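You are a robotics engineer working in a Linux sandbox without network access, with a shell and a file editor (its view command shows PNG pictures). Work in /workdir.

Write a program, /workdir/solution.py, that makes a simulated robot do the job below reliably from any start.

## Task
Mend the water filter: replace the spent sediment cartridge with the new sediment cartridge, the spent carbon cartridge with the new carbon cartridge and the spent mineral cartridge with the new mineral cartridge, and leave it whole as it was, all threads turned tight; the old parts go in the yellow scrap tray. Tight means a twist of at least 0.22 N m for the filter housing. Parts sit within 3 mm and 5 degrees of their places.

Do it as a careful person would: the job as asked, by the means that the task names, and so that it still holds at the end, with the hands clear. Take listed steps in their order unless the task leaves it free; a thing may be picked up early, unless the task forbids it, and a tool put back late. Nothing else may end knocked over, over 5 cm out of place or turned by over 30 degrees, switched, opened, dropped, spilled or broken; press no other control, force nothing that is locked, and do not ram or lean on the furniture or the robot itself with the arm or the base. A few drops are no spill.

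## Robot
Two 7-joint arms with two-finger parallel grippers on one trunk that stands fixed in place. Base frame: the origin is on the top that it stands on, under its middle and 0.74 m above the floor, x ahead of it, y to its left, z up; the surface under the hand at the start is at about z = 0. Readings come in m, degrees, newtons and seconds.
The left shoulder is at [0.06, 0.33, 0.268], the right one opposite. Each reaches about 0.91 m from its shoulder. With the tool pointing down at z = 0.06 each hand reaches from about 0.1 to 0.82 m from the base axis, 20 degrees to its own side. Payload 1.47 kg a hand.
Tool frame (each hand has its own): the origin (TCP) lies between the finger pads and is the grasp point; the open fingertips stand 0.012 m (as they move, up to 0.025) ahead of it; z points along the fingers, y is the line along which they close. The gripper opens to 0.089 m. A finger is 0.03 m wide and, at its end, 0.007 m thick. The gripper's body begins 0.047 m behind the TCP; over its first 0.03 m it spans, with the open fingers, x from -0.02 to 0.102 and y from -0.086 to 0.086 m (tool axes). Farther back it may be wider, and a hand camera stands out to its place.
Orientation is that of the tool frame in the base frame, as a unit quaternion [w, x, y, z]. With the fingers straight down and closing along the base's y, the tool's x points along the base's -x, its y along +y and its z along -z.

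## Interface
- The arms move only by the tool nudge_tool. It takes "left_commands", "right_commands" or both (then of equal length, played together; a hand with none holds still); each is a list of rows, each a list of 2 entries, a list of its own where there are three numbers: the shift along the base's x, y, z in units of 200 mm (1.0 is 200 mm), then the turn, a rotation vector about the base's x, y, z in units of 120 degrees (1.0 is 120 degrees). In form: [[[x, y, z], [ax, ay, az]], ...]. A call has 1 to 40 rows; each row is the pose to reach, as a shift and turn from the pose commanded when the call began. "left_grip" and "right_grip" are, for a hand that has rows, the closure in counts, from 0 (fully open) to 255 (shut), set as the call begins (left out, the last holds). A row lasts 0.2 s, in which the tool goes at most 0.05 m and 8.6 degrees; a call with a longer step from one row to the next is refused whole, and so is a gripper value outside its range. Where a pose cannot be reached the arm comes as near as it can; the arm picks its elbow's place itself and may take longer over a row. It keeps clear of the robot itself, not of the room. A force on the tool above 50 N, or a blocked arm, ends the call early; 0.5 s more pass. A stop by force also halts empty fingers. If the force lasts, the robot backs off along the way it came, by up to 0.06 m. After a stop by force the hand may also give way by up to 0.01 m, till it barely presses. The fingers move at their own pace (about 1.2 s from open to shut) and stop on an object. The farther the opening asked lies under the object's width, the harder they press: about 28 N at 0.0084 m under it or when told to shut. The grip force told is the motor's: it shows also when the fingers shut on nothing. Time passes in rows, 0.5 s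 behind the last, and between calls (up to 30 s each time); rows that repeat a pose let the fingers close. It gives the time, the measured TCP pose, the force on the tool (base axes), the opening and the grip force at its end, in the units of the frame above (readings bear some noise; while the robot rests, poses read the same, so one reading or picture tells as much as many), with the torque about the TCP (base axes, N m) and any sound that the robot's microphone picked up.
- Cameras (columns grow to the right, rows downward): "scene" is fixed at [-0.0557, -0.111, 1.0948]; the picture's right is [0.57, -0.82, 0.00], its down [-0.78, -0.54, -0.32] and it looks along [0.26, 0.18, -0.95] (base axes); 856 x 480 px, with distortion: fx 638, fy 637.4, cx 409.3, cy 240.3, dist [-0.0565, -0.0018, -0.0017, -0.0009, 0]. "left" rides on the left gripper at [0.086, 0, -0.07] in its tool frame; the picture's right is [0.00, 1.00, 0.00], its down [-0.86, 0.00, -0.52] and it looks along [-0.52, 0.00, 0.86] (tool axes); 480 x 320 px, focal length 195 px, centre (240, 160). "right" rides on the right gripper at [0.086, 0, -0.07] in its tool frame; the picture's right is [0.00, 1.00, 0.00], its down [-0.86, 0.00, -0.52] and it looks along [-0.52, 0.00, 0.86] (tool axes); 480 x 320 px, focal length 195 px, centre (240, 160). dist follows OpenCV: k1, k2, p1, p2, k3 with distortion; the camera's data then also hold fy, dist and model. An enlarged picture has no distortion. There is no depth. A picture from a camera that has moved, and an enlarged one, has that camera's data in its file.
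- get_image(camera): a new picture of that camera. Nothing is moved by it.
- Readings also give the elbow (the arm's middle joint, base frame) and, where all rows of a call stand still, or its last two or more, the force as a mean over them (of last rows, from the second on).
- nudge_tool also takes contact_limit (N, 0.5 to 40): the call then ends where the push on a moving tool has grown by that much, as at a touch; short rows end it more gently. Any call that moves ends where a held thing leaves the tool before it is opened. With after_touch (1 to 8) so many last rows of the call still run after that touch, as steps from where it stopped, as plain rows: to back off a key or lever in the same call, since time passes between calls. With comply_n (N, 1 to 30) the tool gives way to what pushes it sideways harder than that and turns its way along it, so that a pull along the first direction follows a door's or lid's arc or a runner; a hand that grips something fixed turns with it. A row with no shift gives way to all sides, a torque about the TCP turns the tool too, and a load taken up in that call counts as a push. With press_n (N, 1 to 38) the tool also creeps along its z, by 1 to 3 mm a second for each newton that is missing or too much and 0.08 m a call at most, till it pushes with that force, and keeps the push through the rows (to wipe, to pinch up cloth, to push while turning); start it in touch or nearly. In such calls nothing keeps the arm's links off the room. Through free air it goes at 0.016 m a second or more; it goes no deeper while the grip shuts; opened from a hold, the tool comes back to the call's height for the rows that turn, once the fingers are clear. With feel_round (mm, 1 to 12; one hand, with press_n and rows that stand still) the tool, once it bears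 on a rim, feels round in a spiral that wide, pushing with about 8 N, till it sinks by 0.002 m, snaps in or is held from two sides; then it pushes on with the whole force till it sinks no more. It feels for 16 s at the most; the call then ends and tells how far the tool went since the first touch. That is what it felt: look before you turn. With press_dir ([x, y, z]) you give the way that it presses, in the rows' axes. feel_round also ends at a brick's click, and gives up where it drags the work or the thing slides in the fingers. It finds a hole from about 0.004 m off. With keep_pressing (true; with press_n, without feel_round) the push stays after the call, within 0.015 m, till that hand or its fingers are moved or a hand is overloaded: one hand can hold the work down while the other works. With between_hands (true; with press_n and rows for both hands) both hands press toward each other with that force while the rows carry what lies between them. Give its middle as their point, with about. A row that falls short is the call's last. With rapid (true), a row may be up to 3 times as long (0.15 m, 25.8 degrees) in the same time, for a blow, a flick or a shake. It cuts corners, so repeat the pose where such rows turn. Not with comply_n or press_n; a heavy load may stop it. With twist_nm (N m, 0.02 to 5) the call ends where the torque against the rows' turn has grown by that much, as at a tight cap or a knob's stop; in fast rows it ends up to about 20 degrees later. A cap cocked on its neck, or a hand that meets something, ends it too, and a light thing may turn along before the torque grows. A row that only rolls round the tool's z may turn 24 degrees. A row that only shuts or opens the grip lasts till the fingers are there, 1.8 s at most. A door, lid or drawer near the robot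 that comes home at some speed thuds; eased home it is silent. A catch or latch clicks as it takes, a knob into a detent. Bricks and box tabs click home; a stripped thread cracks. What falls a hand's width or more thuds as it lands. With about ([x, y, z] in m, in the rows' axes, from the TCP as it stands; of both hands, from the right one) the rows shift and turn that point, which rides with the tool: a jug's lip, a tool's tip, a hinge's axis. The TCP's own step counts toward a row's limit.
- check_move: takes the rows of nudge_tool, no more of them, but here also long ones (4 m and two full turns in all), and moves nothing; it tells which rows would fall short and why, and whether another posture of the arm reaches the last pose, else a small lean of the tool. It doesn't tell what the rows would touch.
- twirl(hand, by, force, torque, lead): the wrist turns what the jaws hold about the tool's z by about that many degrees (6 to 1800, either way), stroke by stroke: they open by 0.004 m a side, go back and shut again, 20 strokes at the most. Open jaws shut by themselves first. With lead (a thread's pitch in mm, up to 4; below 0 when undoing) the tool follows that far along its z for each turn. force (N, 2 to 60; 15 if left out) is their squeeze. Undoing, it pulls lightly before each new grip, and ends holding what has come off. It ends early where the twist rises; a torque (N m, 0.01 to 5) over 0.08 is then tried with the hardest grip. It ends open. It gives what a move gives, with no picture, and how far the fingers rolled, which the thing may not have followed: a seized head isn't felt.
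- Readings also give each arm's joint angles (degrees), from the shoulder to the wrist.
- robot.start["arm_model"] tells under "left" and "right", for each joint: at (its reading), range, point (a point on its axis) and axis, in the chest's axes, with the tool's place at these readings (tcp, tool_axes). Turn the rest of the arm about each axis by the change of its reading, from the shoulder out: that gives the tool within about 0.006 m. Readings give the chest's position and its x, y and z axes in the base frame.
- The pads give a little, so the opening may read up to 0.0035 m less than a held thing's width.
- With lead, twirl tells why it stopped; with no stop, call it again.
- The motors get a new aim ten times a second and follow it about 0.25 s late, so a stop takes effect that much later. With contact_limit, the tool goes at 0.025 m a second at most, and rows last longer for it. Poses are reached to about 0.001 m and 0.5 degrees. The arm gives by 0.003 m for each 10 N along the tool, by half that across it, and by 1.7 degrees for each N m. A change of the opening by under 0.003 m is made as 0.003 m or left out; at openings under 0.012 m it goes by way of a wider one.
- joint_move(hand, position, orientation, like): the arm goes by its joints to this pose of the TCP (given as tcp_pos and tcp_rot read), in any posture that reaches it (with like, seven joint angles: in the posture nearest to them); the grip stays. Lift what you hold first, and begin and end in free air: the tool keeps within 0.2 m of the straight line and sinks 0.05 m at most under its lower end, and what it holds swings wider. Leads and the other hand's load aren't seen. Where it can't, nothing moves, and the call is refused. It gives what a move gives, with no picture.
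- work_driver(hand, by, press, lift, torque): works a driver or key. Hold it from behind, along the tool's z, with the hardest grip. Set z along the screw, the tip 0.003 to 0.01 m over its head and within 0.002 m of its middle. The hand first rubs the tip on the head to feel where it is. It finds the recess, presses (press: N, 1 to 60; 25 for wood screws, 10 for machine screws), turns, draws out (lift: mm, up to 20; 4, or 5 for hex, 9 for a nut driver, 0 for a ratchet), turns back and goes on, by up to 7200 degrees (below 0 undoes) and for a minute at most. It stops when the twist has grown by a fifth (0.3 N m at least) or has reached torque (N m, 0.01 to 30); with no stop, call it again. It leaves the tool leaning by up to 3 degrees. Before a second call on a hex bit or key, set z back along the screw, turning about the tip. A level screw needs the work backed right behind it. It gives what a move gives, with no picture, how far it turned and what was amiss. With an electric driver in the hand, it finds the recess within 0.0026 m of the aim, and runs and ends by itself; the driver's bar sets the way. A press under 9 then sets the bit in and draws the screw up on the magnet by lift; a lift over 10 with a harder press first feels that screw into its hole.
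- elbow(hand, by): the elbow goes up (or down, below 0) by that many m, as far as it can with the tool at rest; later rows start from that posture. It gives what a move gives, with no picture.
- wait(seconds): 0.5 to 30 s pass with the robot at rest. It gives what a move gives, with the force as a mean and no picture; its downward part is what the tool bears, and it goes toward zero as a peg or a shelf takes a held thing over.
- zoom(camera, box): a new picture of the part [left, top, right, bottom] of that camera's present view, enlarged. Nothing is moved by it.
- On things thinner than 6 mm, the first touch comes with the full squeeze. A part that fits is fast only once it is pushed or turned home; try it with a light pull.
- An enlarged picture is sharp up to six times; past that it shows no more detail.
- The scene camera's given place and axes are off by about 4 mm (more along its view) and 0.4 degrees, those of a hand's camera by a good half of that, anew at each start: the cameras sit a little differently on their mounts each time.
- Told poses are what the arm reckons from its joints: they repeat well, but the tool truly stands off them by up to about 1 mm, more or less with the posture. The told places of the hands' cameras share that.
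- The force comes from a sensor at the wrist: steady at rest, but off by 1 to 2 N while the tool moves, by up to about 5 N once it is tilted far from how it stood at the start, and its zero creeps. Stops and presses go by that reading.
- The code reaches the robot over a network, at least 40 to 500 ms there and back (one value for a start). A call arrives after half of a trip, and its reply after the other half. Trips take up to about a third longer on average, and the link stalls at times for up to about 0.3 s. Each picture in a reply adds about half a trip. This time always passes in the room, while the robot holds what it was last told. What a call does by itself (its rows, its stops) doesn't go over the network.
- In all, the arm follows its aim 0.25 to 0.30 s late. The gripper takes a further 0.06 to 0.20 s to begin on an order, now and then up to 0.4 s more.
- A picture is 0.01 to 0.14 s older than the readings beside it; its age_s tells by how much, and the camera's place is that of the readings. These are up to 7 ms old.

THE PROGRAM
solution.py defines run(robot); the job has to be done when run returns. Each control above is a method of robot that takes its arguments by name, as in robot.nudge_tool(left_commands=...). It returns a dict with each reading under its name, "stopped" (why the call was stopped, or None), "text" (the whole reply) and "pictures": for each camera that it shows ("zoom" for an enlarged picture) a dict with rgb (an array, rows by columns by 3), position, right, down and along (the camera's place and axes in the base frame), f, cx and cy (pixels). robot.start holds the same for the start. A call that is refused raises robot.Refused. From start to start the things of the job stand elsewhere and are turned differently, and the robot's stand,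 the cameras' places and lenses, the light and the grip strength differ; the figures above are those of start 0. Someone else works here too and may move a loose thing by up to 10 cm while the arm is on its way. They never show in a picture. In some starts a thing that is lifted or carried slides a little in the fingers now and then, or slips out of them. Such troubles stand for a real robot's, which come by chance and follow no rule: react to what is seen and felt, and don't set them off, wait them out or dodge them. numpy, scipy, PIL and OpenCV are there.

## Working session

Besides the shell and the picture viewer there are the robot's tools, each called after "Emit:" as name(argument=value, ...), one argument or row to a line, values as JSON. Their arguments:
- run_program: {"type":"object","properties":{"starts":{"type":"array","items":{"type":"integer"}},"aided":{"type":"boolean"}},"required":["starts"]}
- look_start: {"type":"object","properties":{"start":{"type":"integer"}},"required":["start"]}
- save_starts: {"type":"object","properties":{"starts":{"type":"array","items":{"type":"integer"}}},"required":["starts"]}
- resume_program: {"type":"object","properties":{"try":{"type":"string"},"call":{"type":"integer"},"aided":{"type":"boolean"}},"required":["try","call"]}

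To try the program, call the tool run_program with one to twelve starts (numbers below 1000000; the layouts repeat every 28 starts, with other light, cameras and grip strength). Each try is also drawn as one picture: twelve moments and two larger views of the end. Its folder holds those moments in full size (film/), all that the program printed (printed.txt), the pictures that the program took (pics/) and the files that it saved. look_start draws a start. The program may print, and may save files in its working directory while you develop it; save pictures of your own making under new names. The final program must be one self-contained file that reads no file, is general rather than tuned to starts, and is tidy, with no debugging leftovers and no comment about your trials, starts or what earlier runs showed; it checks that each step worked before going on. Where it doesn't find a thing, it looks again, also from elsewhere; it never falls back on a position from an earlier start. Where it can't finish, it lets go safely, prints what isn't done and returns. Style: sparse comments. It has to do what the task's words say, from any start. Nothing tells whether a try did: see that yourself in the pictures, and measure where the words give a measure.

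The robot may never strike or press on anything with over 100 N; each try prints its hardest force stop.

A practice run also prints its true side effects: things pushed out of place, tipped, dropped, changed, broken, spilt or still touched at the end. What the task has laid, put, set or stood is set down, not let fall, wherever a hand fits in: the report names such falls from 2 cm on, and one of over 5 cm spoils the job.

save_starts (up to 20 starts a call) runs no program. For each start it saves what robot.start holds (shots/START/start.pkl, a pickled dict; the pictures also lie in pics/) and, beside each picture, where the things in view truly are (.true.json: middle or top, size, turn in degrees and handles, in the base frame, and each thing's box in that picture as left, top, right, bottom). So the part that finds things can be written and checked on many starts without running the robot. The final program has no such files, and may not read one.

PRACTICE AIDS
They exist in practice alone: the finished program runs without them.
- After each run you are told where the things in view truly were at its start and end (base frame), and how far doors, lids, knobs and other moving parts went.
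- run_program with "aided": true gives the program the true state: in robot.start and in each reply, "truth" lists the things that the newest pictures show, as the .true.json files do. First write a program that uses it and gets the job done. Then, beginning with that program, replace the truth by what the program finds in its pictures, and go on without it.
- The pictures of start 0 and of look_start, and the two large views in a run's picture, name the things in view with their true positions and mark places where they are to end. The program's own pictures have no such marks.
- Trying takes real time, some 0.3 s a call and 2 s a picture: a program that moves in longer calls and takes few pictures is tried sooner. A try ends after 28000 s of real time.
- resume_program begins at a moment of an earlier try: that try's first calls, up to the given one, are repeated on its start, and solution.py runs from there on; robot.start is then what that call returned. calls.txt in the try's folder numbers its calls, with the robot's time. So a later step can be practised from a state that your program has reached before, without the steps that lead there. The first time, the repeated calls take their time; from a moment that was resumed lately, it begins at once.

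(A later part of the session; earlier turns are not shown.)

View /workdir/pics/m4.png

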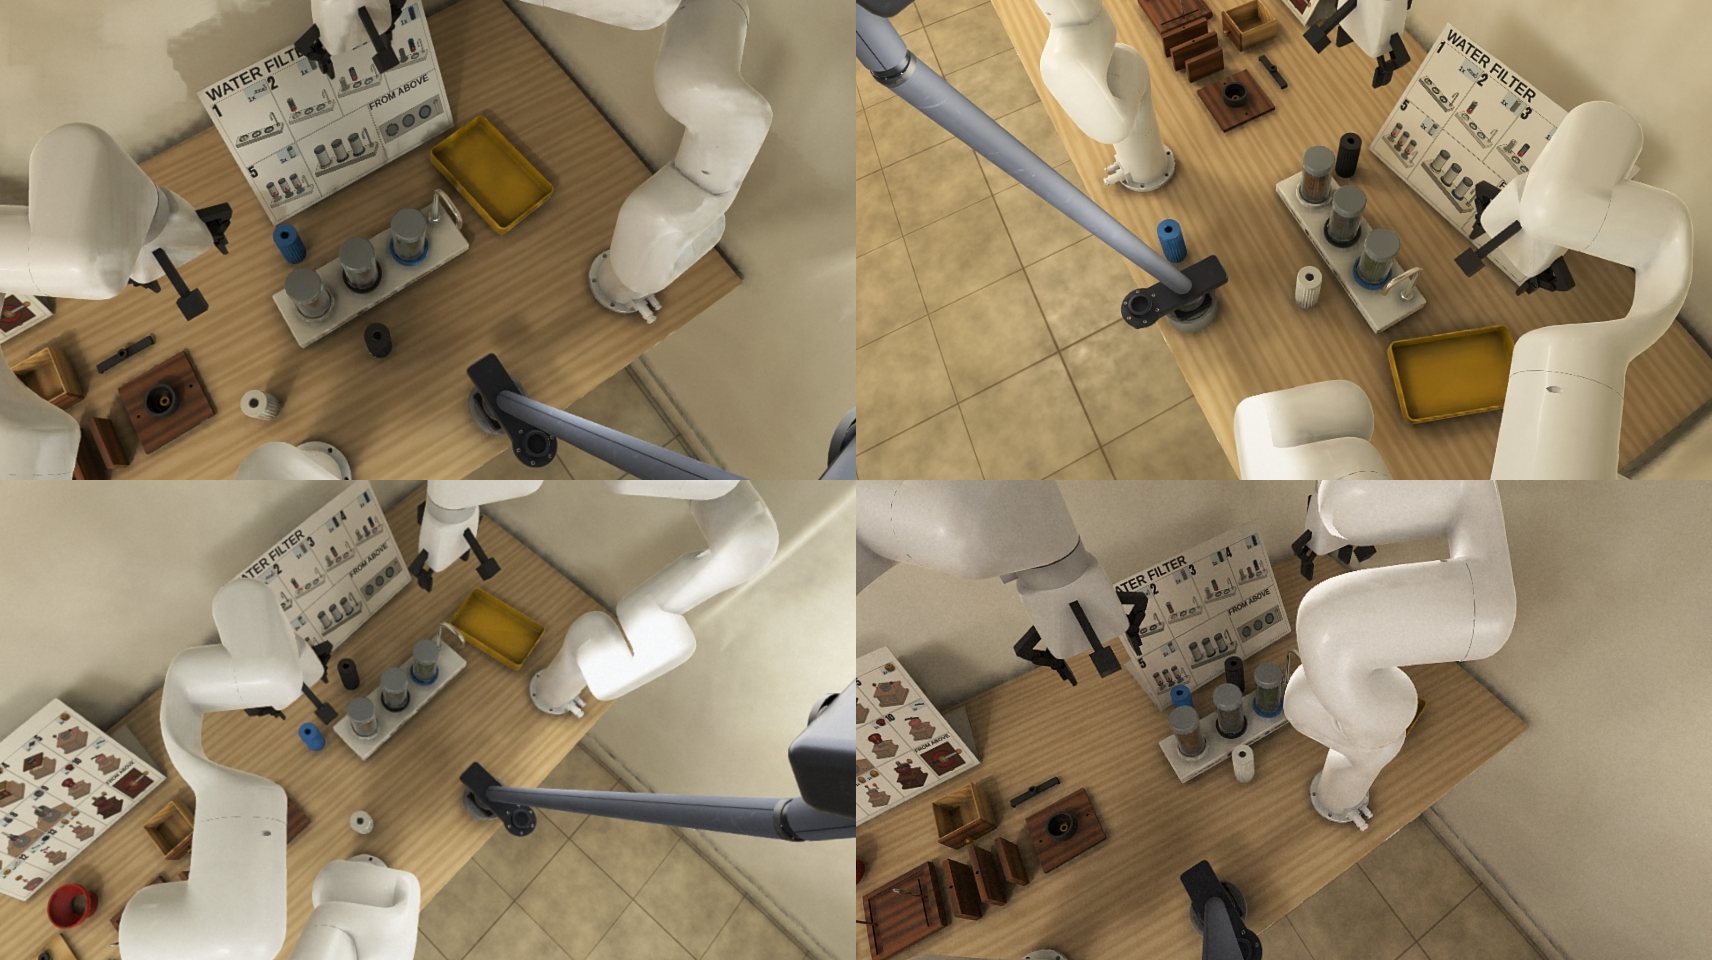

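```bash
cd /workdir; cat > solution.py <<'EOF'
import numpy as np
from scipy.spatial.transform import Rotation as Rot

def R_of(q): return Rot.from_quat([q[1],q[2],q[3],q[0]])
def go(robot, st, hand, p, R=None, **kw):
    p0=np.array(st[hand+'_tcp_pos']); R0=R_of(st[hand+'_tcp_rot'])
    d=np.array(p)-p0; rv=np.zeros(3) if R is None else (R*R0.inv()).as_rotvec(degrees=True)
    n=int(max(1,np.ceil(np.linalg.norm(d)/0.04),np.ceil(np.linalg.norm(rv)/8)))
    rows=[[list(d*(i/n)/0.2),list(rv*(i/n)/120)] for i in range(1,n+1)]
    r=robot.nudge_tool(**{hand+'_commands':rows},**kw)
    print(r['text']); print(list(r['pictures']))
    return r
def run(robot):
    st=robot.start
    print([k for k in dir(robot) if not k.startswith('__')])
    r=robot.zoom(camera='scene',box=[190,0,460,230]); print(r['text'])
    r=robot.zoom(camera='scene',box=[260,170,480,350])
    D=Rot.from_quat([0,1,0,0])
    st=go(robot,st,'right',[0.33,-0.25,0.36])
    st=go(robot,st,'left',[0.30,0.18,0.30])
    r=robot.get_image(camera='left'); print(r['text'])
    st=go(robot,st,'left',[0.30,0.08,0.22])
    r=robot.get_image(camera='left')
    r=robot.zoom(camera='left',box=[150,30,330,190])
    st=go(robot,st,'left',[0.22,0.08,0.22])
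    r=robot.get_image(camera='left')
    r=robot.zoom(camera='left',box=[120,60,360,260])
    st=go(robot,st,'left',[0.26,0.0,0.30],Rot.from_rotvec([0,-35,0],degrees=True)*D)
    r=robot.get_image(camera='left')
    r=robot.zoom(camera='left',box=[100,30,340,220])
EOF
```

```text
(no output)
```

Emit:
run_program(
  starts=[4],
  aided=true,
)

```text
start 4: the program ran to its end; ended at 9 s after 14 calls; force stops 0; side effects: none; picture: runs/003_start4/film.png
truly, at the start (base frame, m): new sediment cartridge middle [0.207, 0.341, 0.05], turned 113.0 degrees; new carbon cartridge middle [0.197, 0.119, 0.05], turned 22.0 degrees; new mineral cartridge middle [0.435, 0.165, 0.05], turned 138.0 degrees; filter housing middle [0.32, 0.18, 0.091], turned -90.0 degrees; filter housing middle [0.32, 0.08, 0.091], turned -90.0 degrees; filter housing middle [0.32, -0.02, 0.091], turned -90.0 degrees; spent sediment cartridge middle [0.32, 0.18, 0.08], turned -90.0 degrees; spent carbon cartridge middle [0.32, 0.08, 0.08], turned -90.0 degrees; spent mineral cartridge middle [0.32, -0.02, 0.08], turned -90.0 degrees; yellow scrap tray top [0.371, -0.242, 0.004], turned -83.0 degrees; water filter leaflet middle [0.601, -0.036, 0.133], turned -90.0 degrees; mill top board middle [0.31, 0.49, 0.017], turned -90.0 degrees; water filter base middle [0.32, 0.06, 0.088], turned -90.0 degrees; yellow scrap tray middle [0.371, -0.242, 0.018], turned -83.0 degrees; spindle bridge middle [0.425, 0.52, 0.01], turned -90.0 degrees; mill back wall middle [0.29, 0.595, 0.031], turned 0.0 degrees
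truly, at the end (base frame, m): new sediment cartridge middle [0.207, 0.341, 0.05], turned 113.0 degrees; new carbon cartridge middle [0.197, 0.119, 0.05], turned 22.0 degrees; new mineral cartridge middle [0.435, 0.165, 0.05], turned 138.0 degrees; filter housing middle [0.32, 0.18, 0.091], turned -90.0 degrees; filter housing middle [0.32, 0.08, 0.091], turned -90.0 degrees; filter housing middle [0.32, -0.02, 0.091], turned -90.0 degrees; spent sediment cartridge middle [0.32, 0.18, 0.08], turned -90.0 degrees; spent carbon cartridge middle [0.32, 0.08, 0.08], turned -90.0 degrees; spent mineral cartridge middle [0.32, -0.02, 0.08], turned -90.0 degrees; yellow scrap tray top [0.371, -0.242, 0.004], turned -83.0 degrees; water filter base middle [0.32, 0.06, 0.088], turned -90.0 degrees; yellow scrap tray middle [0.371, -0.242, 0.018], turned -83.0 degrees; water filter leaflet middle [0.601, -0.036, 0.133], turned -90.0 degrees
 a turn about the tool's z of: [120.0, -360.0]
chest position: [0.0001, 0.0001, 0.2679]
chest axes: [[1.0, 0.0, 0.0], [0.0, 1.0, 0.0], [0.0, 0.0, 1.0]]
[]
taken
time_s: 5.6
left_tcp_pos: [0.3004, 0.0811, 0.2201]
left_tcp_rot: [-0.001, 0.001, 1.0, 0.004]
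left_wrist_force: [0.3, -0.1, 0.0]
left_ft_torque: [0.01, 0.06, 0.01]
left_finger_gap: 0.0888
left_grasp_force: 0.0
left_joint angles: [73.3, -25.6, -24.4, 140.7, -11.8, 63.9, -123.7]
left_elbow: [0.0571, 0.4159, 0.5529]
right_tcp_pos: [0.3299, -0.2499, 0.3603]
right_tcp_rot: [0.0, 0.0, 1.0, 0.0]
right_wrist_force: [0.0, -0.1, 0.2]
right_ft_torque: [0.01, 0.02, 0.0]
right_finger_gap: 0.0888
right_grasp_force: 0.0
right_joint angles: [4.2, -38.2, 8.1, 128.0, 5.0, 89.9, -169.4]
right_elbow: [-0.08, -0.333, 0.531]
left joints allow a turn about the tool's z of: [100.0, -350.0]
chest position: [0.0001, 0.0001, 0.2679]
chest axes: [[1.0, 0.0, 0.0], [0.0, 1.0, 0.0], [0.0, 0.0, 1.0]]
[]
time_s: 7.1
left_tcp_pos: [0.2202, 0.0794, 0.2201]
left_tcp_rot: [0.002, 0.001, 1.0, 0.002]
left_wrist_force: [0.0, -0.2, -0.1]
left_ft_torque: [0.03, 0.01, 0.0]
left_finger_gap: 0.0888
left_grasp_force: 0.0
left_joint angles: [76.2, -35.7, -16.1, 148.7, -10.6, 66.4, -112.9]
left_elbow: [0.0429, 0.4599, 0.535]
right_tcp_pos: [0.3299, -0.2499, 0.3602]
right_tcp_rot: [0.0, 0.001, 1.0, 0.0]
right_wrist_force: [0.1, 0.2, 0.0]
right_ft_torque: [-0.02, 0.02, 0.0]
right_finger_gap: 0.0888
right_grasp_force: 0.0
right_joint angles: [4.2, -38.2, 8.1, 128.0, 5.0, 89.9, -169.4]
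right_elbow: [-0.08, -0.333, 0.531]
left joints allow a turn about the tool's z of: [120.0, -350.0]
chest position: [0.0001, 0.0001, 0.2679]
chest axes: [[1.0, 0.0, 0.0], [0.0, 1.0, 0.0], [0.0, 0.0, 1.0]]
[]
time_s: 9.0
left_tcp_pos: [0.2601, 0.0001, 0.3]
left_tcp_rot: [0.298, -0.001, 0.954, 0.002]
left_wrist_force: [0.1, -0.2, 0.0]
left_ft_torque: [0.0, 0.02, 0.01]
left_finger_gap: 0.0888
left_grasp_force: 0.1
left_joint angles: [70.5, -27.1, 5.0, 138.0, -35.1, 64.1, -90.5]
left_elbow: [0.027, 0.4101, 0.553]
right_tcp_pos: [0.3299, -0.2499, 0.3603]
right_tcp_rot: [0.0, 0.0, 1.0, 0.0]
right_wrist_force: [0.3, -0.2, -0.1]
right_ft_torque: [0.03, 0.05, 0.0]
right_finger_gap: 0.0888
right_grasp_force: 0.0
right_joint angles: [4.2, -38.1, 8.1, 128.0, 5.0, 89.9, -169.4]
right_elbow: [-0.08, -0.333, 0.531]
left joints allow a turn about the tool's z of: [90.0, -330.0]
chest position: [0.0001, 0.0001, 0.2679]
chest axes: [[1.0, 0.0, 0.0], [0.0, 1.0, 0.0], [0.0, 0.0, 1.0]]
[]
```

```bash
cd /workdir; ls -R runs/003_start4; cat runs/003_start4/calls.txt; head -60 runs/003_start4/printed.txt
```

```text
runs/003_start4:
calls.txt
film
film.png
pics
printed.txt
solution.py

runs/003_start4/film:
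00_0s.png
01_0s.png
02_0s.png
03_6s.png
04_6s.png
05_6s.png
06_6s.png
07_6s.png
08_6s.png
09_9s.png
10_9s.png
11_9s.png

runs/003_start4/pics:
000_left.json
000_left.png
000_right.json
000_right.png
000_scene.json
000_scene.png
001_zoom.json
001_zoom.png
002_zoom.json
002_zoom.png
005_left.json
005_left.png
008_left.json
008_left.png
009_zoom.json
009_zoom.png
011_left.json
011_left.png
012_zoom.json
012_zoom.png
014_left.json
014_left.png
015_zoom.json
015_zoom.png
1 0.1 s zoom
2 0.2 s zoom
3 2.5 s nudge_tool
4 4.1 s nudge_tool
5 4.1 s get_image
6 5.6 s nudge_tool
7 5.7 s get_image
8 5.8 s zoom
9 7.1 s nudge_tool
10 7.2 s get_image
11 7.3 s zoom
12 9.0 s nudge_tool
13 9.1 s get_image
14 9.3 s zoom
['Refused', '_answer', '_n', 'start']
2.05 times; it has an f, cx and cy of its own
time_s: 2.5
left_tcp_pos: [0.3587, 0.2924, 0.3452]
left_tcp_rot: [0.0, 0.001, 1.0, 0.002]
left_wrist_force: [0.0, -0.2, -0.1]
left_ft_torque: [0.03, -0.01, 0.0]
left_finger_gap: 0.0888
left_grasp_force: 0.1
left_joint angles: [63.3, -46.5, -35.1, 126.9, -24.9, 93.8, -144.2]
left_elbow: [0.0051, 0.507, 0.5011]
right_tcp_pos: [0.3295, -0.2502, 0.3603]
right_tcp_rot: [0.001, 0.0, 1.0, 0.001]
right_wrist_force: [0.0, 0.0, 0.1]
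right_ft_torque: [0.01, 0.01, 0.0]
right_finger_gap: 0.0888
right_grasp_force: 0.1
right_joint angles: [4.2, -38.3, 8.0, 128.1, 5.0, 89.9, -169.5]
right_elbow: [-0.081, -0.3331, 0.53]
right joints allow a turn about the tool's z of: [360.0, -100.0]
chest position: [0.0001, 0.0001, 0.2679]
chest axes: [[1.0, -0.0001, 0.0], [0.0001, 1.0, 0.0], [0.0, 0.0, 1.0]]
[]
time_s: 4.1
left_tcp_pos: [0.2993, 0.1793, 0.2996]
left_tcp_rot: [0.0, 0.001, 1.0, 0.004]
left_wrist_force: [0.1, 0.0, 0.2]
left_ft_torque: [0.0, 0.03, 0.0]
left_finger_gap: 0.0888
left_grasp_force: 0.0
left_joint angles: [67.0, -43.8, -24.3, 138.1, -17.0, 83.7, -129.1]
left_elbow: [0.014, 0.4931, 0.5131]
right_tcp_pos: [0.3299, -0.2499, 0.3603]
right_tcp_rot: [0.0, 0.001, 1.0, 0.0]
right_wrist_force: [-0.1, -0.1, -0.1]
right_ft_torque: [0.03, -0.01, 0.0]
right_finger_gap: 0.0888
right_grasp_force: 0.1
right_joint angles: [4.2, -38.2, 8.1, 128.0, 5.0, 89.9, -169.4]
right_elbow: [-0.08, -0.333, 0.531]
left joints allow a turn about the tool's z of: [120.0, -360.0]
chest position: [0.0001, 0.0001, 0.2679]
chest axes: [[1.0, 0.0, 0.0], [0.0, 1.0, 0.0], [0.0, 0.0, 1.0]]
[]
taken
time_s: 5.6
left_tcp_pos: [0.3004, 0.0811, 0.2201]
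left_tcp_rot: [-0.001, 0.001, 1.0, 0.004]
left_wrist_force: [0.3, -0.1, 0.0]
left_ft_torque: [0.01, 0.06, 0.01]
left_finger_gap: 0.0888
left_grasp_force: 0.0
left_joint angles: [73.3, -25.6, -24.4, 140.7, -11.8, 63.9, -123.7]
left_elbow: [0.0571, 0.4159, 0.5529]
right_tcp_pos: [0.3299, -0.2499, 0.3603]
right_tcp_rot: [0.0, 0.0, 1.0, 0.0]
right_wrist_force: [0.0, -0.1, 0.2]
right_ft_torque: [0.01, 0.02, 0.0]
right_finger_gap: 0.0888
right_grasp_force: 0.0
```

View /workdir/runs/003_start4/pics/001_zoom.png

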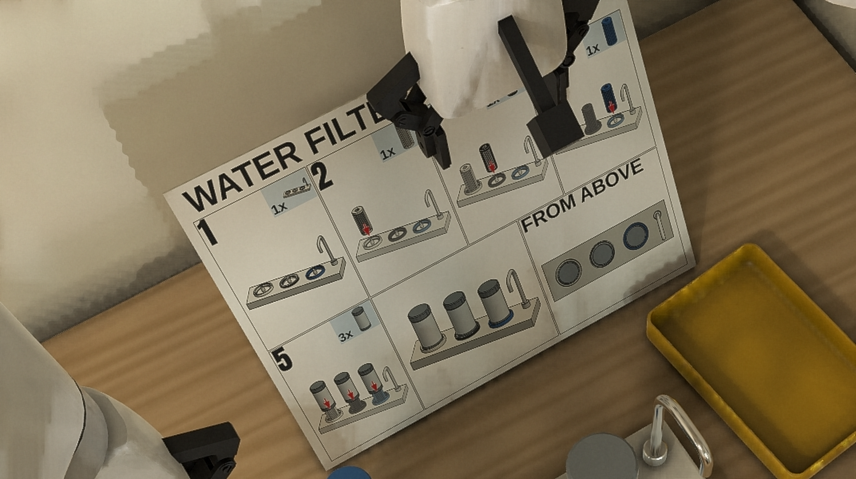

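View /workdir/runs/003_start4/pics/002_zoom.png

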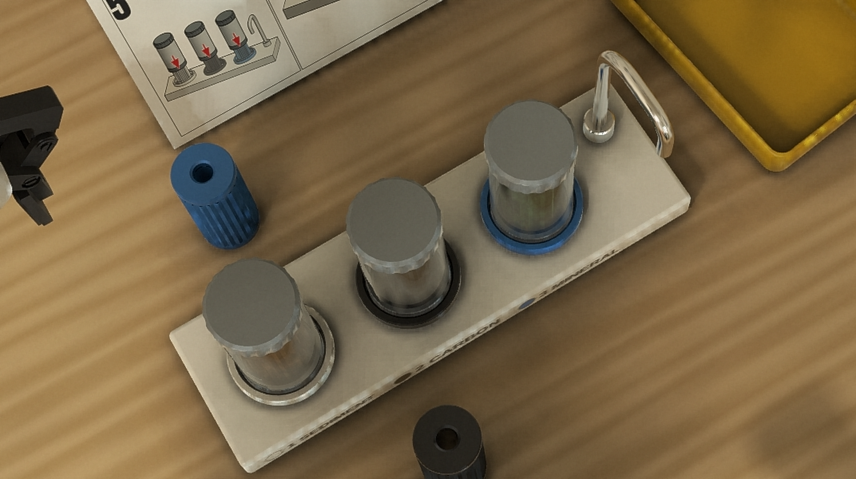

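```bash
cd /workdir; cat > mont.py <<'EOF'
import sys
from PIL import Image, ImageDraw
def mont(out, files, cols=2, w=None):
    ims=[Image.open(f).convert('RGB') for f in files]
    if w: ims=[i.resize((w,int(i.height*w/i.width)),Image.LANCZOS) for i in ims]
    W=max(i.width for i in ims); H=max(i.height for i in ims)
    rows=(len(ims)+cols-1)//cols
    im=Image.new('RGB',(W*cols,H*rows))
    for k,i in enumerate(ims):
        ImageDraw.Draw(i).text((3,3),files[k].split('/')[-1],fill=(255,0,255))
        im.paste(i,((k%cols)*W,(k//cols)*H))
    im.save(out)
if __name__=='__main__':
    mont(sys.argv[1],sys.argv[4:],int(sys.argv[2]),int(sys.argv[3]))
EOF
P=runs/003_start4/pics; python3 mont.py pics/a.png 3 600 $P/008_left.png $P/011_left.png $P/014_left.png $P/009_zoom.png $P/012_zoom.png $P/015_zoom.png; cat $P/009_zoom.json; python3 -c "
from PIL import Image
import glob
for f in sorted(glob.glob('$P/*zoom.png')): print(f,Image.open(f).size)"
```

```text
{"position": [0.2148, 0.0806, 0.2904], "right": [0.003, 1.0, 0.0068], "down": [0.8557, -0.0061, 0.5174], "along": [0.5174, 0.0043, -0.8557], "f": 389.2, "cx": 240.0, "cy": 260.0, "age_s": 0.037}runs/003_start4/pics/001_zoom.png (856, 479)
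runs/003_start4/pics/002_zoom.png (856, 479)
runs/003_start4/pics/009_zoom.png (480, 320)
runs/003_start4/pics/012_zoom.png (480, 320)
runs/003_start4/pics/015_zoom.png (480, 320)
```

View /workdir/pics/a.png

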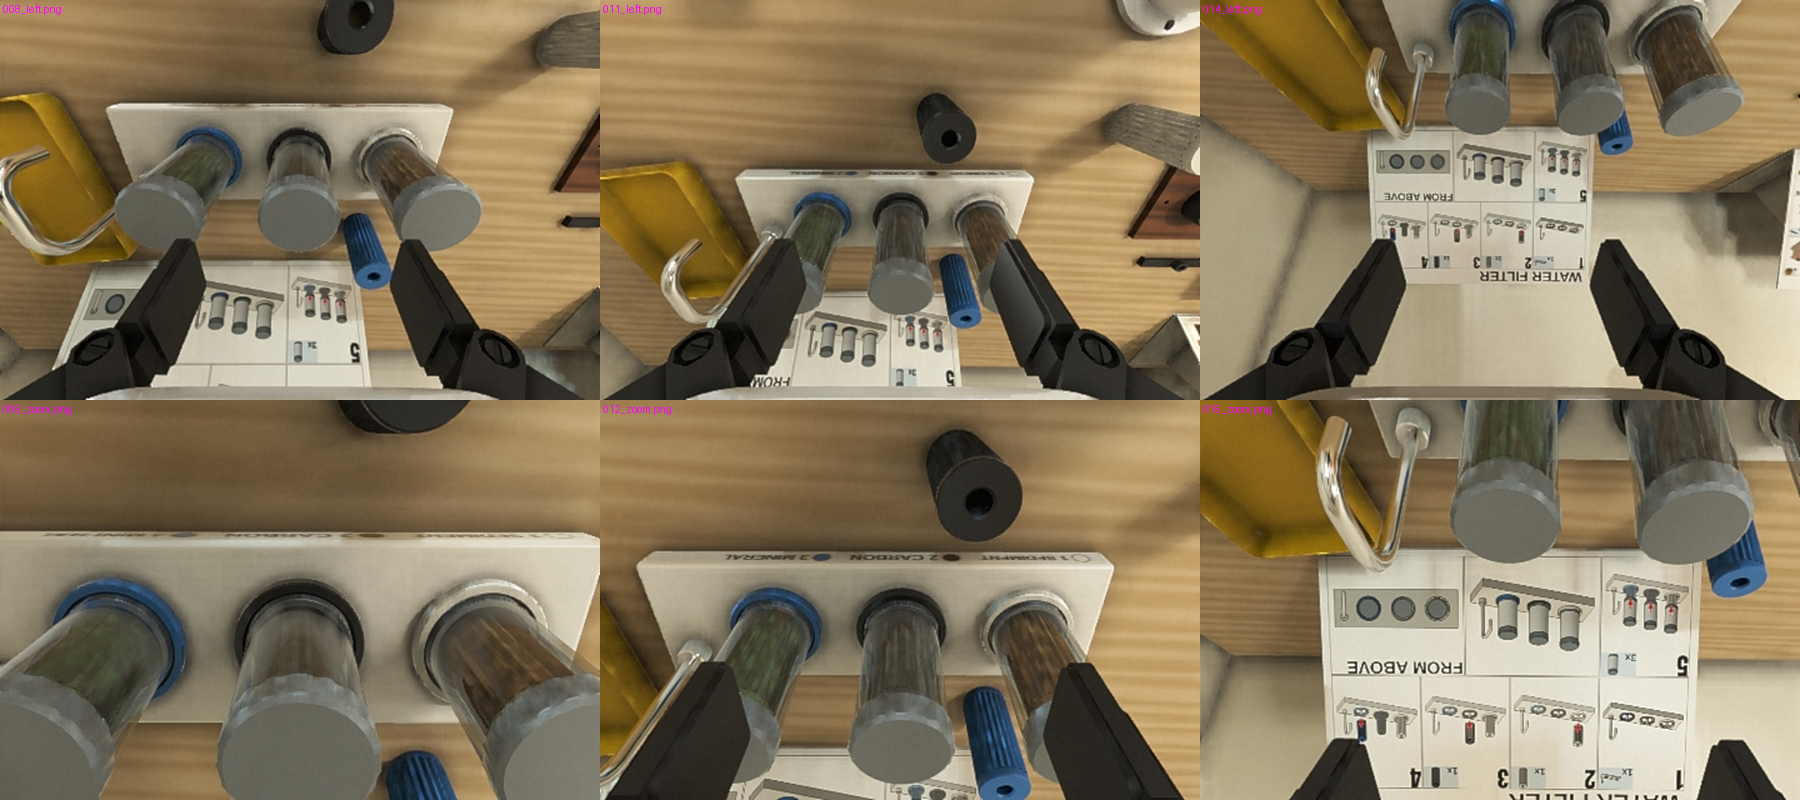

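```bash
cd /workdir; cat > exp_lib.py <<'EOF'
import numpy as np
from scipy.spatial.transform import Rotation as Rot
np.set_printoptions(precision=4,suppress=True)
def R_of(q): return Rot.from_quat([q[1],q[2],q[3],q[0]])
D=Rot.from_quat([0,1,0,0])
def down(yaw): return Rot.from_euler('z',yaw,degrees=True)*D
class X:
    def __init__(s,robot): s.r=robot; s.st=robot.start
    def show(s,tag,h):
        r=s.st
        e=(R_of(r[h+'_tcp_rot'])*D.inv()).as_euler('xyz',degrees=True)
        print(f"{tag}: t={r['time_s']} p={r[h+'_tcp_pos']} e={np.round(e,1)} F={r[h+'_wrist_force']} T={r[h+'_ft_torque']} gap={r[h+'_finger_gap']} gf={r[h+'_grasp_force']} q={r[h+'_joint angles']} stop={r['stopped']}")
        known=('left_','right_','time_s','chest','left joints','right joints')
        for l in r['text'].split('\n'):
            if not l.startswith(known): print('     |',l)
    def go(s,h,p=None,R=None,grip=None,step=0.04,hold=0,rstep=8,**kw):
        p0=np.array(s.st[h+'_tcp_pos']); R0=R_of(s.st[h+'_tcp_rot'])
        d=np.zeros(3) if p is None else np.array(p)-p0; rv=np.zeros(3) if R is None else (R*R0.inv()).as_rotvec(degrees=True)
        n=int(max(1,np.ceil(np.linalg.norm(d)/step),np.ceil(np.linalg.norm(rv)/rstep)))
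        rows=[[list(d*(i/n)/0.2),list(rv*(i/n)/120)] for i in range(1,n+1)]
        rows+= [rows[-1]]*hold
        if grip is not None: kw[h+'_grip']=grip
        s.st=s.r.nudge_tool(**{h+'_commands':rows},**kw)
        s.show('go',h)
    def call(s,name,h,**kw):
        s.st=getattr(s.r,name)(hand=h,**kw); s.show(name+str(kw),h)
    def wait(s,h,t=0.5):
        s.st=s.r.wait(seconds=t); s.show('wait',h)
    def truth(s,cam='scene',keys=('housing','cartridge','base')):
        r=s.r.get_image(camera=cam)
        for t in r.get('truth',[]):
            if any(k in t['name'] for k in keys): print('     T',t['name'],t.get('centre'),t.get('yaw'),t.get('tilt'),t.get('foot_top_z'))
        return r
EOF
cat exp_lib.py - > solution.py <<'EOF'
def run(robot):
    x=X(robot); h='left'
    x.go(h,[0.32,0.18,0.22]); x.go(h,[0.32,0.18,0.22])
    x.go(h,[0.32,0.18,0.14],step=0.02)
    r=x.truth('left'); print(r.keys()); print(r['truth'])
    x.go(h,grip=255)
    x.truth('left',('housing',))
    for i in range(6):
        x.call('twirl',h,by=-180,force=30,torque=1.0,lead=-3)
        x.truth('left',('housing','base'))
EOF
```

```text
(no output)
```

Emit:
run_program(
  starts=[4],
  aided=true,
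)

```text
start 4: the program ran to its end; ended at 119 s after 18 calls; force stops 0; side effects: none; picture: runs/004_start4/film.png
truly, at the start (base frame, m): new sediment cartridge middle [0.207, 0.341, 0.05], turned 113.0 degrees; new carbon cartridge middle [0.197, 0.119, 0.05], turned 22.0 degrees; new mineral cartridge middle [0.435, 0.165, 0.05], turned 138.0 degrees; filter housing middle [0.32, 0.18, 0.091], turned -90.0 degrees; filter housing middle [0.32, 0.08, 0.091], turned -90.0 degrees; filter housing middle [0.32, -0.02, 0.091], turned -90.0 degrees; spent sediment cartridge middle [0.32, 0.18, 0.08], turned -90.0 degrees; spent carbon cartridge middle [0.32, 0.08, 0.08], turned -90.0 degrees; spent mineral cartridge middle [0.32, -0.02, 0.08], turned -90.0 degrees; yellow scrap tray top [0.371, -0.242, 0.004], turned -83.0 degrees; water filter leaflet middle [0.601, -0.036, 0.133], turned -90.0 degrees; mill top board middle [0.31, 0.49, 0.017], turned -90.0 degrees; water filter base middle [0.32, 0.06, 0.088], turned -90.0 degrees; yellow scrap tray middle [0.371, -0.242, 0.018], turned -83.0 degrees; spindle bridge middle [0.425, 0.52, 0.01], turned -90.0 degrees; mill back wall middle [0.29, 0.595, 0.031], turned 0.0 degrees
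truly, at the end (base frame, m): new sediment cartridge middle [0.207, 0.341, 0.05], turned 113.0 degrees; new carbon cartridge middle [0.197, 0.119, 0.05], turned 22.0 degrees; new mineral cartridge middle [0.435, 0.165, 0.05], turned 138.0 degrees; filter housing middle [0.32, 0.18, 0.097], turned 79.0 degrees; filter housing middle [0.32, 0.08, 0.091], turned -90.0 degrees; filter housing middle [0.32, -0.02, 0.091], turned -90.0 degrees; spent sediment cartridge middle [0.32, 0.18, 0.08], turned -90.0 degrees; spent carbon cartridge middle [0.32, 0.08, 0.08], turned -90.0 degrees; spent mineral cartridge middle [0.32, -0.02, 0.08], turned -90.0 degrees; yellow scrap tray top [0.371, -0.242, 0.004], turned -83.0 degrees; water filter base middle [0.32, 0.06, 0.088], turned -90.0 degrees; water filter leaflet middle [0.601, -0.036, 0.133], turned -90.0 degrees; mill top board middle [0.31, 0.49, 0.017], turned -90.0 degrees; spindle bridge middle [0.425, 0.52, 0.01], turned -90.0 degrees; yellow scrap tray middle [0.371, -0.242, 0.018], turned -83.0 degrees; mill back wall middle [0.29, 0.595, 0.031], turned 0.0 degrees
152]
     T filter housing [0.32, -0.02, 0.091] -90.0 0 [0.03, 0.152]
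     T water filter base [0.32, 0.06, 0.088] -90.0 0 [0.0, 0.177]
twirl{'by': -180, 'force': 30, 'torque': 1.0, 'lead': -3}: t=64.2 p=[0.3192, 0.181, 0.1449] e=[   0.2    0.1 -179.7] F=[0.0, 0.1, 0.1] T=[-0.01, 0.01, 0.0] gap=0.0716 gf=0.0 q=[17.4, -28.5, 12.7, 157.6, 8.0, 50.4, 23.8] stop=None
     | fingers rolled: -180.0
     | strokes: 3
     T filter housing [0.32, 0.18, 0.096] 90.0 0 [0.035, 0.157]
     T filter housing [0.32, 0.08, 0.091] -90.0 0 [0.03, 0.152]
     T filter housing [0.32, -0.02, 0.091] -90.0 0 [0.03, 0.152]
     T water filter base [0.32, 0.06, 0.088] -90.0 0 [0.0, 0.177]
twirl{'by': -180, 'force': 30, 'torque': 1.0, 'lead': -3}: t=88.0 p=[0.3192, 0.1809, 0.147] e=[   0.7   -0.  -179.8] F=[0.3, 0.2, 0.0] T=[-0.03, 0.04, 0.0] gap=0.0716 gf=0.1 q=[17.2, -28.9, 12.5, 157.6, 8.6, 50.7, 23.0] stop=None
     | fingers rolled: -180.0
     | strokes: 3
     T filter housing [0.32, 0.18, 0.097] -90.0 0 [0.036, 0.158]
     T filter housing [0.32, 0.08, 0.091] -90.0 0 [0.03, 0.152]
     T filter housing [0.32, -0.02, 0.091] -90.0 0 [0.03, 0.152]
     T water filter base [0.32, 0.06, 0.088] -90.0 0 [0.0, 0.177]
twirl{'by': -180, 'force': 30, 'torque': 1.0, 'lead': -3}: t=97.4 p=[0.3192, 0.1829, 0.1528] e=[-0.4 -0.2 -9.6] F=[0.2, 0.0, -0.7] T=[0.0, 0.03, 0.0] gap=0.0576 gf=26.9 q=[-22.0, -43.8, 49.5, 155.0, 37.1, 62.2, 169.3] stop=it has come off its thread and is still held
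     | fingers rolled: -170.0
     | strokes: 2
     | stopped: it has come off its thread and is still held
     T filter housing [0.32, 0.181, 0.103] 80.0 1 [0.041, 0.165]
     T filter housing [0.32, 0.08, 0.091] -90.0 0 [0.03, 0.152]
     T filter housing [0.32, -0.02, 0.091] -90.0 0 [0.03, 0.152]
     T water filter base [0.32, 0.06, 0.088] -90.0 0 [0.0, 0.177]
twirl{'by': -180, 'force': 30, 'torque': 1.0, 'lead': -3}: t=119.1 p=[0.319, 0.1811, 0.1543] e=[   0.5    0.8 -172.2] F=[-0.1, -0.3, 0.2] T=[0.04, 0.0, 0.0] gap=0.0716 gf=0.0 q=[11.0, -31.2, 19.1, 157.3, 12.3, 52.2, 27.9] stop=the twist at the wrist rose to the torque asked for
     | fingers rolled: -9.0
     | strokes: 2
     | stopped: the twist at the wrist rose to the torque asked for
     T filter housing [0.32, 0.18, 0.097] 79.0 0 [0.036, 0.158]
     T filter housing [0.32, 0.08, 0.091] -90.0 0 [0.03, 0.152]
     T filter housing [0.32, -0.02, 0.091] -90.0 0 [0.03, 0.152]
     T water filter base [0.32, 0.06, 0.088] -90.0 0 [0.0, 0.177]
```

```bash
cd /workdir; cat runs/004_start4/printed.txt | cut -c1-420
```

```text
go: t=1.8 p=[0.3194, 0.1804, 0.2195] e=[ 0.3  0.  -0.1] F=[0.1, -0.1, 0.0] T=[0.0, 0.02, 0.0] gap=0.0888 gf=0.0 q=[67.8, -40.2, -32.1, 147.7, -21.8, 69.6, -130.0] stop=None
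go: t=2.6 p=[0.3205, 0.1801, 0.2205] e=[ 0.2  0.  -0.1] F=[0.1, -0.1, 0.1] T=[0.0, 0.02, 0.0] gap=0.0888 gf=0.1 q=[67.8, -40.1, -32.2, 147.5, -21.7, 69.6, -130.1] stop=None
go: t=4.3 p=[0.3197, 0.1798, 0.1398] e=[ 0.2  0.1 -0.1] F=[0.0, -0.3, 0.1] T=[0.05, 0.01, 0.01] gap=0.0888 gf=0.0 q=[68.6, -33.3, -38.9, 156.5, -25.6, 53.7, -129.6] stop=None
     T new sediment cartridge [0.207, 0.341, 0.05] 113.0 0 [0.0, 0.1]
     T new carbon cartridge [0.197, 0.119, 0.05] 22.0 0 [0.0, 0.1]
     T new mineral cartridge [0.435, 0.165, 0.05] 138.0 0 [0.0, 0.1]
     T filter housing [0.32, 0.18, 0.091] -90.0 0 [0.03, 0.152]
     T filter housing [0.32, 0.08, 0.091] -90.0 0 [0.03, 0.152]
     T filter housing [0.32, -0.02, 0.091] -90.0 0 [0.03, 0.152]
     T spent sediment cartridge [0.32, 0.18, 0.08] -90.0 0 [0.03, 0.13]
     T spent carbon cartridge [0.32, 0.08, 0.08] -90.0 0 [0.03, 0.13]
     T spent mineral cartridge [0.32, -0.02, 0.08] -90.0 0 [0.03, 0.13]
     T water filter base [0.32, 0.06, 0.088] -90.0 0 [0.0, 0.177]
dict_keys(['stopped', 'text', 'taken', 'truth', 'pictures'])
[{'name': 'new sediment cartridge', 'centre': [0.207, 0.341, 0.05], 'size': [0.043, 0.041, 0.1], 'yaw': 113.0, 'tilt': 0, 'foot_top_z': [0.0, 0.1]}, {'name': 'new carbon cartridge', 'centre': [0.197, 0.119, 0.05], 'size': [0.043, 0.041, 0.1], 'yaw': 22.0, 'tilt': 0, 'foot_top_z': [0.0, 0.1]}, {'name': 'new mineral cartridge', 'centre': [0.435, 0.165, 0.05], 'size': [0.043, 0.041, 0.1], 'yaw': 138.0, 'tilt': 0, 'foot_
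go: t=6.4 p=[0.32, 0.1809, 0.1401] e=[0.5 0.1 0. ] F=[-1.4, 4.6, 1.8] T=[-0.03, -0.03, -0.04] gap=0.0576 gf=27.8 q=[68.5, -33.3, -38.9, 156.5, -25.7, 53.8, -129.6] stop=None
     T filter housing [0.32, 0.18, 0.091] -90.0 0 [0.03, 0.152]
     T filter housing [0.32, 0.08, 0.091] -90.0 0 [0.03, 0.152]
     T filter housing [0.32, -0.02, 0.091] -90.0 0 [0.03, 0.152]
twirl{'by': -180, 'force': 30, 'torque': 1.0, 'lead': -3}: t=17.3 p=[0.3183, 0.1809, 0.1413] e=[ -0.1  -0.1 179.8] F=[-0.1, 0.2, 0.0] T=[-0.03, -0.01, 0.0] gap=0.0716 gf=0.0 q=[31.5, -27.2, -1.6, 157.9, -1.0, 49.5, 30.6] stop=None
     | fingers rolled: -180.0
     | strokes: 2
     T filter housing [0.32, 0.18, 0.093] 90.0 0 [0.032, 0.154]
     T filter housing [0.32, 0.08, 0.091] -90.0 0 [0.03, 0.152]
     T filter housing [0.32, -0.02, 0.091] -90.0 0 [0.03, 0.152]
     T water filter base [0.32, 0.06, 0.088] -90.0 0 [0.0, 0.177]
twirl{'by': -180, 'force': 30, 'torque': 1.0, 'lead': -3}: t=40.8 p=[0.319, 0.181, 0.1435] e=[   0.     0.  -179.7] F=[0.0, -0.1, 0.1] T=[0.02, 0.01, 0.0] gap=0.0716 gf=0.1 q=[17.6, -28.1, 12.6, 157.6, 7.6, 50.2, 24.2] stop=None
     | fingers rolled: -180.0
     | strokes: 3
     T filter housing [0.32, 0.18, 0.094] -90.0 0 [0.033, 0.155]
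     T filter housing [0.32, 0.08, 0.091] -90.0 0 [0.03, 0.152]
     T filter housing [0.32, -0.02, 0.091] -90.0 0 [0.03, 0.152]
     T water filter base [0.32, 0.06, 0.088] -90.0 0 [0.0, 0.177]
twirl{'by': -180, 'force': 30, 'torque': 1.0, 'lead': -3}: t=64.2 p=[0.3192, 0.181, 0.1449] e=[   0.2    0.1 -179.7] F=[0.0, 0.1, 0.1] T=[-0.01, 0.01, 0.0] gap=0.0716 gf=0.0 q=[17.4, -28.5, 12.7, 157.6, 8.0, 50.4, 23.8] stop=None
     | fingers rolled: -180.0
     | strokes: 3
     T filter housing [0.32, 0.18, 0.096] 90.0 0 [0.035, 0.157]
     T filter housing [0.32, 0.08, 0.091] -90.0 0 [0.03, 0.152]
     T filter housing [0.32, -0.02, 0.091] -90.0 0 [0.03, 0.152]
     T water filter base [0.32, 0.06, 0.088] -90.0 0 [0.0, 0.177]
twirl{'by': -180, 'force': 30, 'torque': 1.0, 'lead': -3}: t=88.0 p=[0.3192, 0.1809, 0.147] e=[   0.7   -0.  -179.8] F=[0.3, 0.2, 0.0] T=[-0.03, 0.04, 0.0] gap=0.0716 gf=0.1 q=[17.2, -28.9, 12.5, 157.6, 8.6, 50.7, 23.0] stop=None
     | fingers rolled: -180.0
     | strokes: 3
     T filter housing [0.32, 0.18, 0.097] -90.0 0 [0.036, 0.158]
     T filter housing [0.32, 0.08, 0.091] -90.0 0 [0.03, 0.152]
     T filter housing [0.32, -0.02, 0.091] -90.0 0 [0.03, 0.152]
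     T water filter base [0.32, 0.06, 0.088] -90.0 0 [0.0, 0.177]
twirl{'by': -180, 'force': 30, 'torque': 1.0, 'lead': -3}: t=97.4 p=[0.3192, 0.1829, 0.1528] e=[-0.4 -0.2 -9.6] F=[0.2, 0.0, -0.7] T=[0.0, 0.03, 0.0] gap=0.0576 gf=26.9 q=[-22.0, -43.8, 49.5, 155.0, 37.1, 62.2, 169.3] stop=it has come off its thread and is still held
     | fingers rolled: -170.0
     | strokes: 2
     | stopped: it has come off its thread and is still held
     T filter housing [0.32, 0.181, 0.103] 80.0 1 [0.041, 0.165]
     T filter housing [0.32, 0.08, 0.091] -90.0 0 [0.03, 0.152]
     T filter housing [0.32, -0.02, 0.091] -90.0 0 [0.03, 0.152]
     T water filter base [0.32, 0.06, 0.088] -90.0 0 [0.0, 0.177]
twirl{'by': -180, 'force': 30, 'torque': 1.0, 'lead': -3}: t=119.1 p=[0.319, 0.1811, 0.1543] e=[   0.5    0.8 -172.2] F=[-0.1, -0.3, 0.2] T=[0.04, 0.0, 0.0] gap=0.0716 gf=0.0 q=[11.0, -31.2, 19.1, 157.3, 12.3, 52.2, 27.9] stop=the twist at the wrist rose to the torque asked for
     | fingers rolled: -9.0
     | strokes: 2
     | stopped: the twist at the wrist rose to the torque asked for
     T filter housing [0.32, 0.18, 0.097] 79.0 0 [0.036, 0.158]
     T filter housing [0.32, 0.08, 0.091] -90.0 0 [0.03, 0.152]
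     T filter housing [0.32, -0.02, 0.091] -90.0 0 [0.03, 0.152]
     T water filter base [0.32, 0.06, 0.088] -90.0 0 [0.0, 0.177]
```

View /workdir/runs/004_start4/film.png

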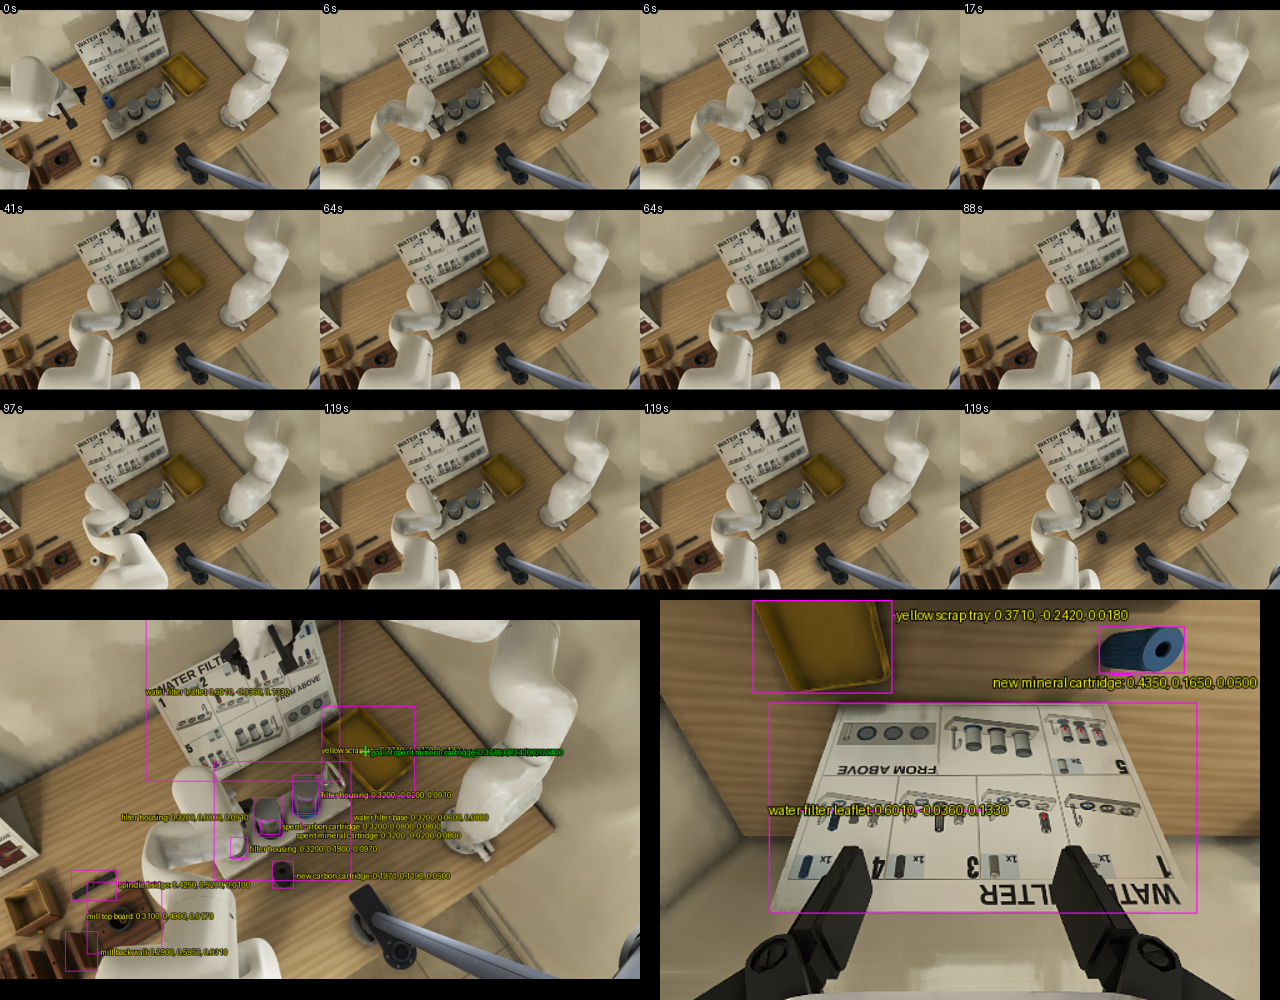

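```bash
cd /workdir; cat runs/004_start4/calls.txt; cat exp_lib.py - > solution.py <<'EOF'
def run(robot):
    x=X(robot); h='left'
    x.show('s',h)
    p=np.array(x.st['left_tcp_pos'])
    x.go(h,[0.3195,0.181,0.20],step=0.01)
    x.truth('left',('housing','spent sed'))
    x.go(h,[0.3195,0.181,0.29],step=0.02)
    x.wait(h)
    x.truth('left',('housing','spent sed'))
    x.go(h,[0.36,0.33,0.29],down(-10))
    x.truth('left',('housing',))
    x.go(h,[0.36,0.33,0.125],step=0.03)
    x.go(h,[0.36,0.33,0.10],step=0.003,contact_limit=4)
    x.wait(h)
    x.truth('left',('housing',))
    x.go(h,grip=0)
    x.go(h,[0.36,0.33,0.25])
    x.truth('left',('housing',))
    x.go(h,[0.32,0.18,0.22],down(0))
    x.truth('left',('spent sed',))
    x.go(h,[0.32,0.18,0.115],step=0.02)
    x.truth('left',('spent sed',))
    x.go(h,grip=255)
    for i in range(8):
        x.go(h,[0.32,0.18,0.115+0.003*(i+1)],hold=2)
    x.truth('left',('spent sed',))
    x.go(h,[0.32,0.18,0.25],step=0.02)
    x.truth('left',('spent sed',))
    robot.zoom(camera='scene',box=[260,250,380,350])
    x.go(h,[0.40,0.18,0.25],step=0.02)
    x.truth('left',('spent sed',))
    robot.zoom(camera='left',box=[180,20,300,140])
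    robot.zoom(camera='scene',box=[260,250,380,350])
EOF
```

```text
1 1.8 s nudge_tool
2 2.6 s nudge_tool
3 4.3 s nudge_tool
4 4.3 s get_image
5 6.4 s nudge_tool
6 6.5 s get_image
7 17.3 s twirl
8 17.4 s get_image
9 40.8 s twirl
10 40.9 s get_image
11 64.2 s twirl
12 64.3 s get_image
13 88.0 s twirl
14 88.1 s get_image
15 97.4 s twirl
16 97.5 s get_image
17 119.1 s twirl
18 119.2 s get_image
```

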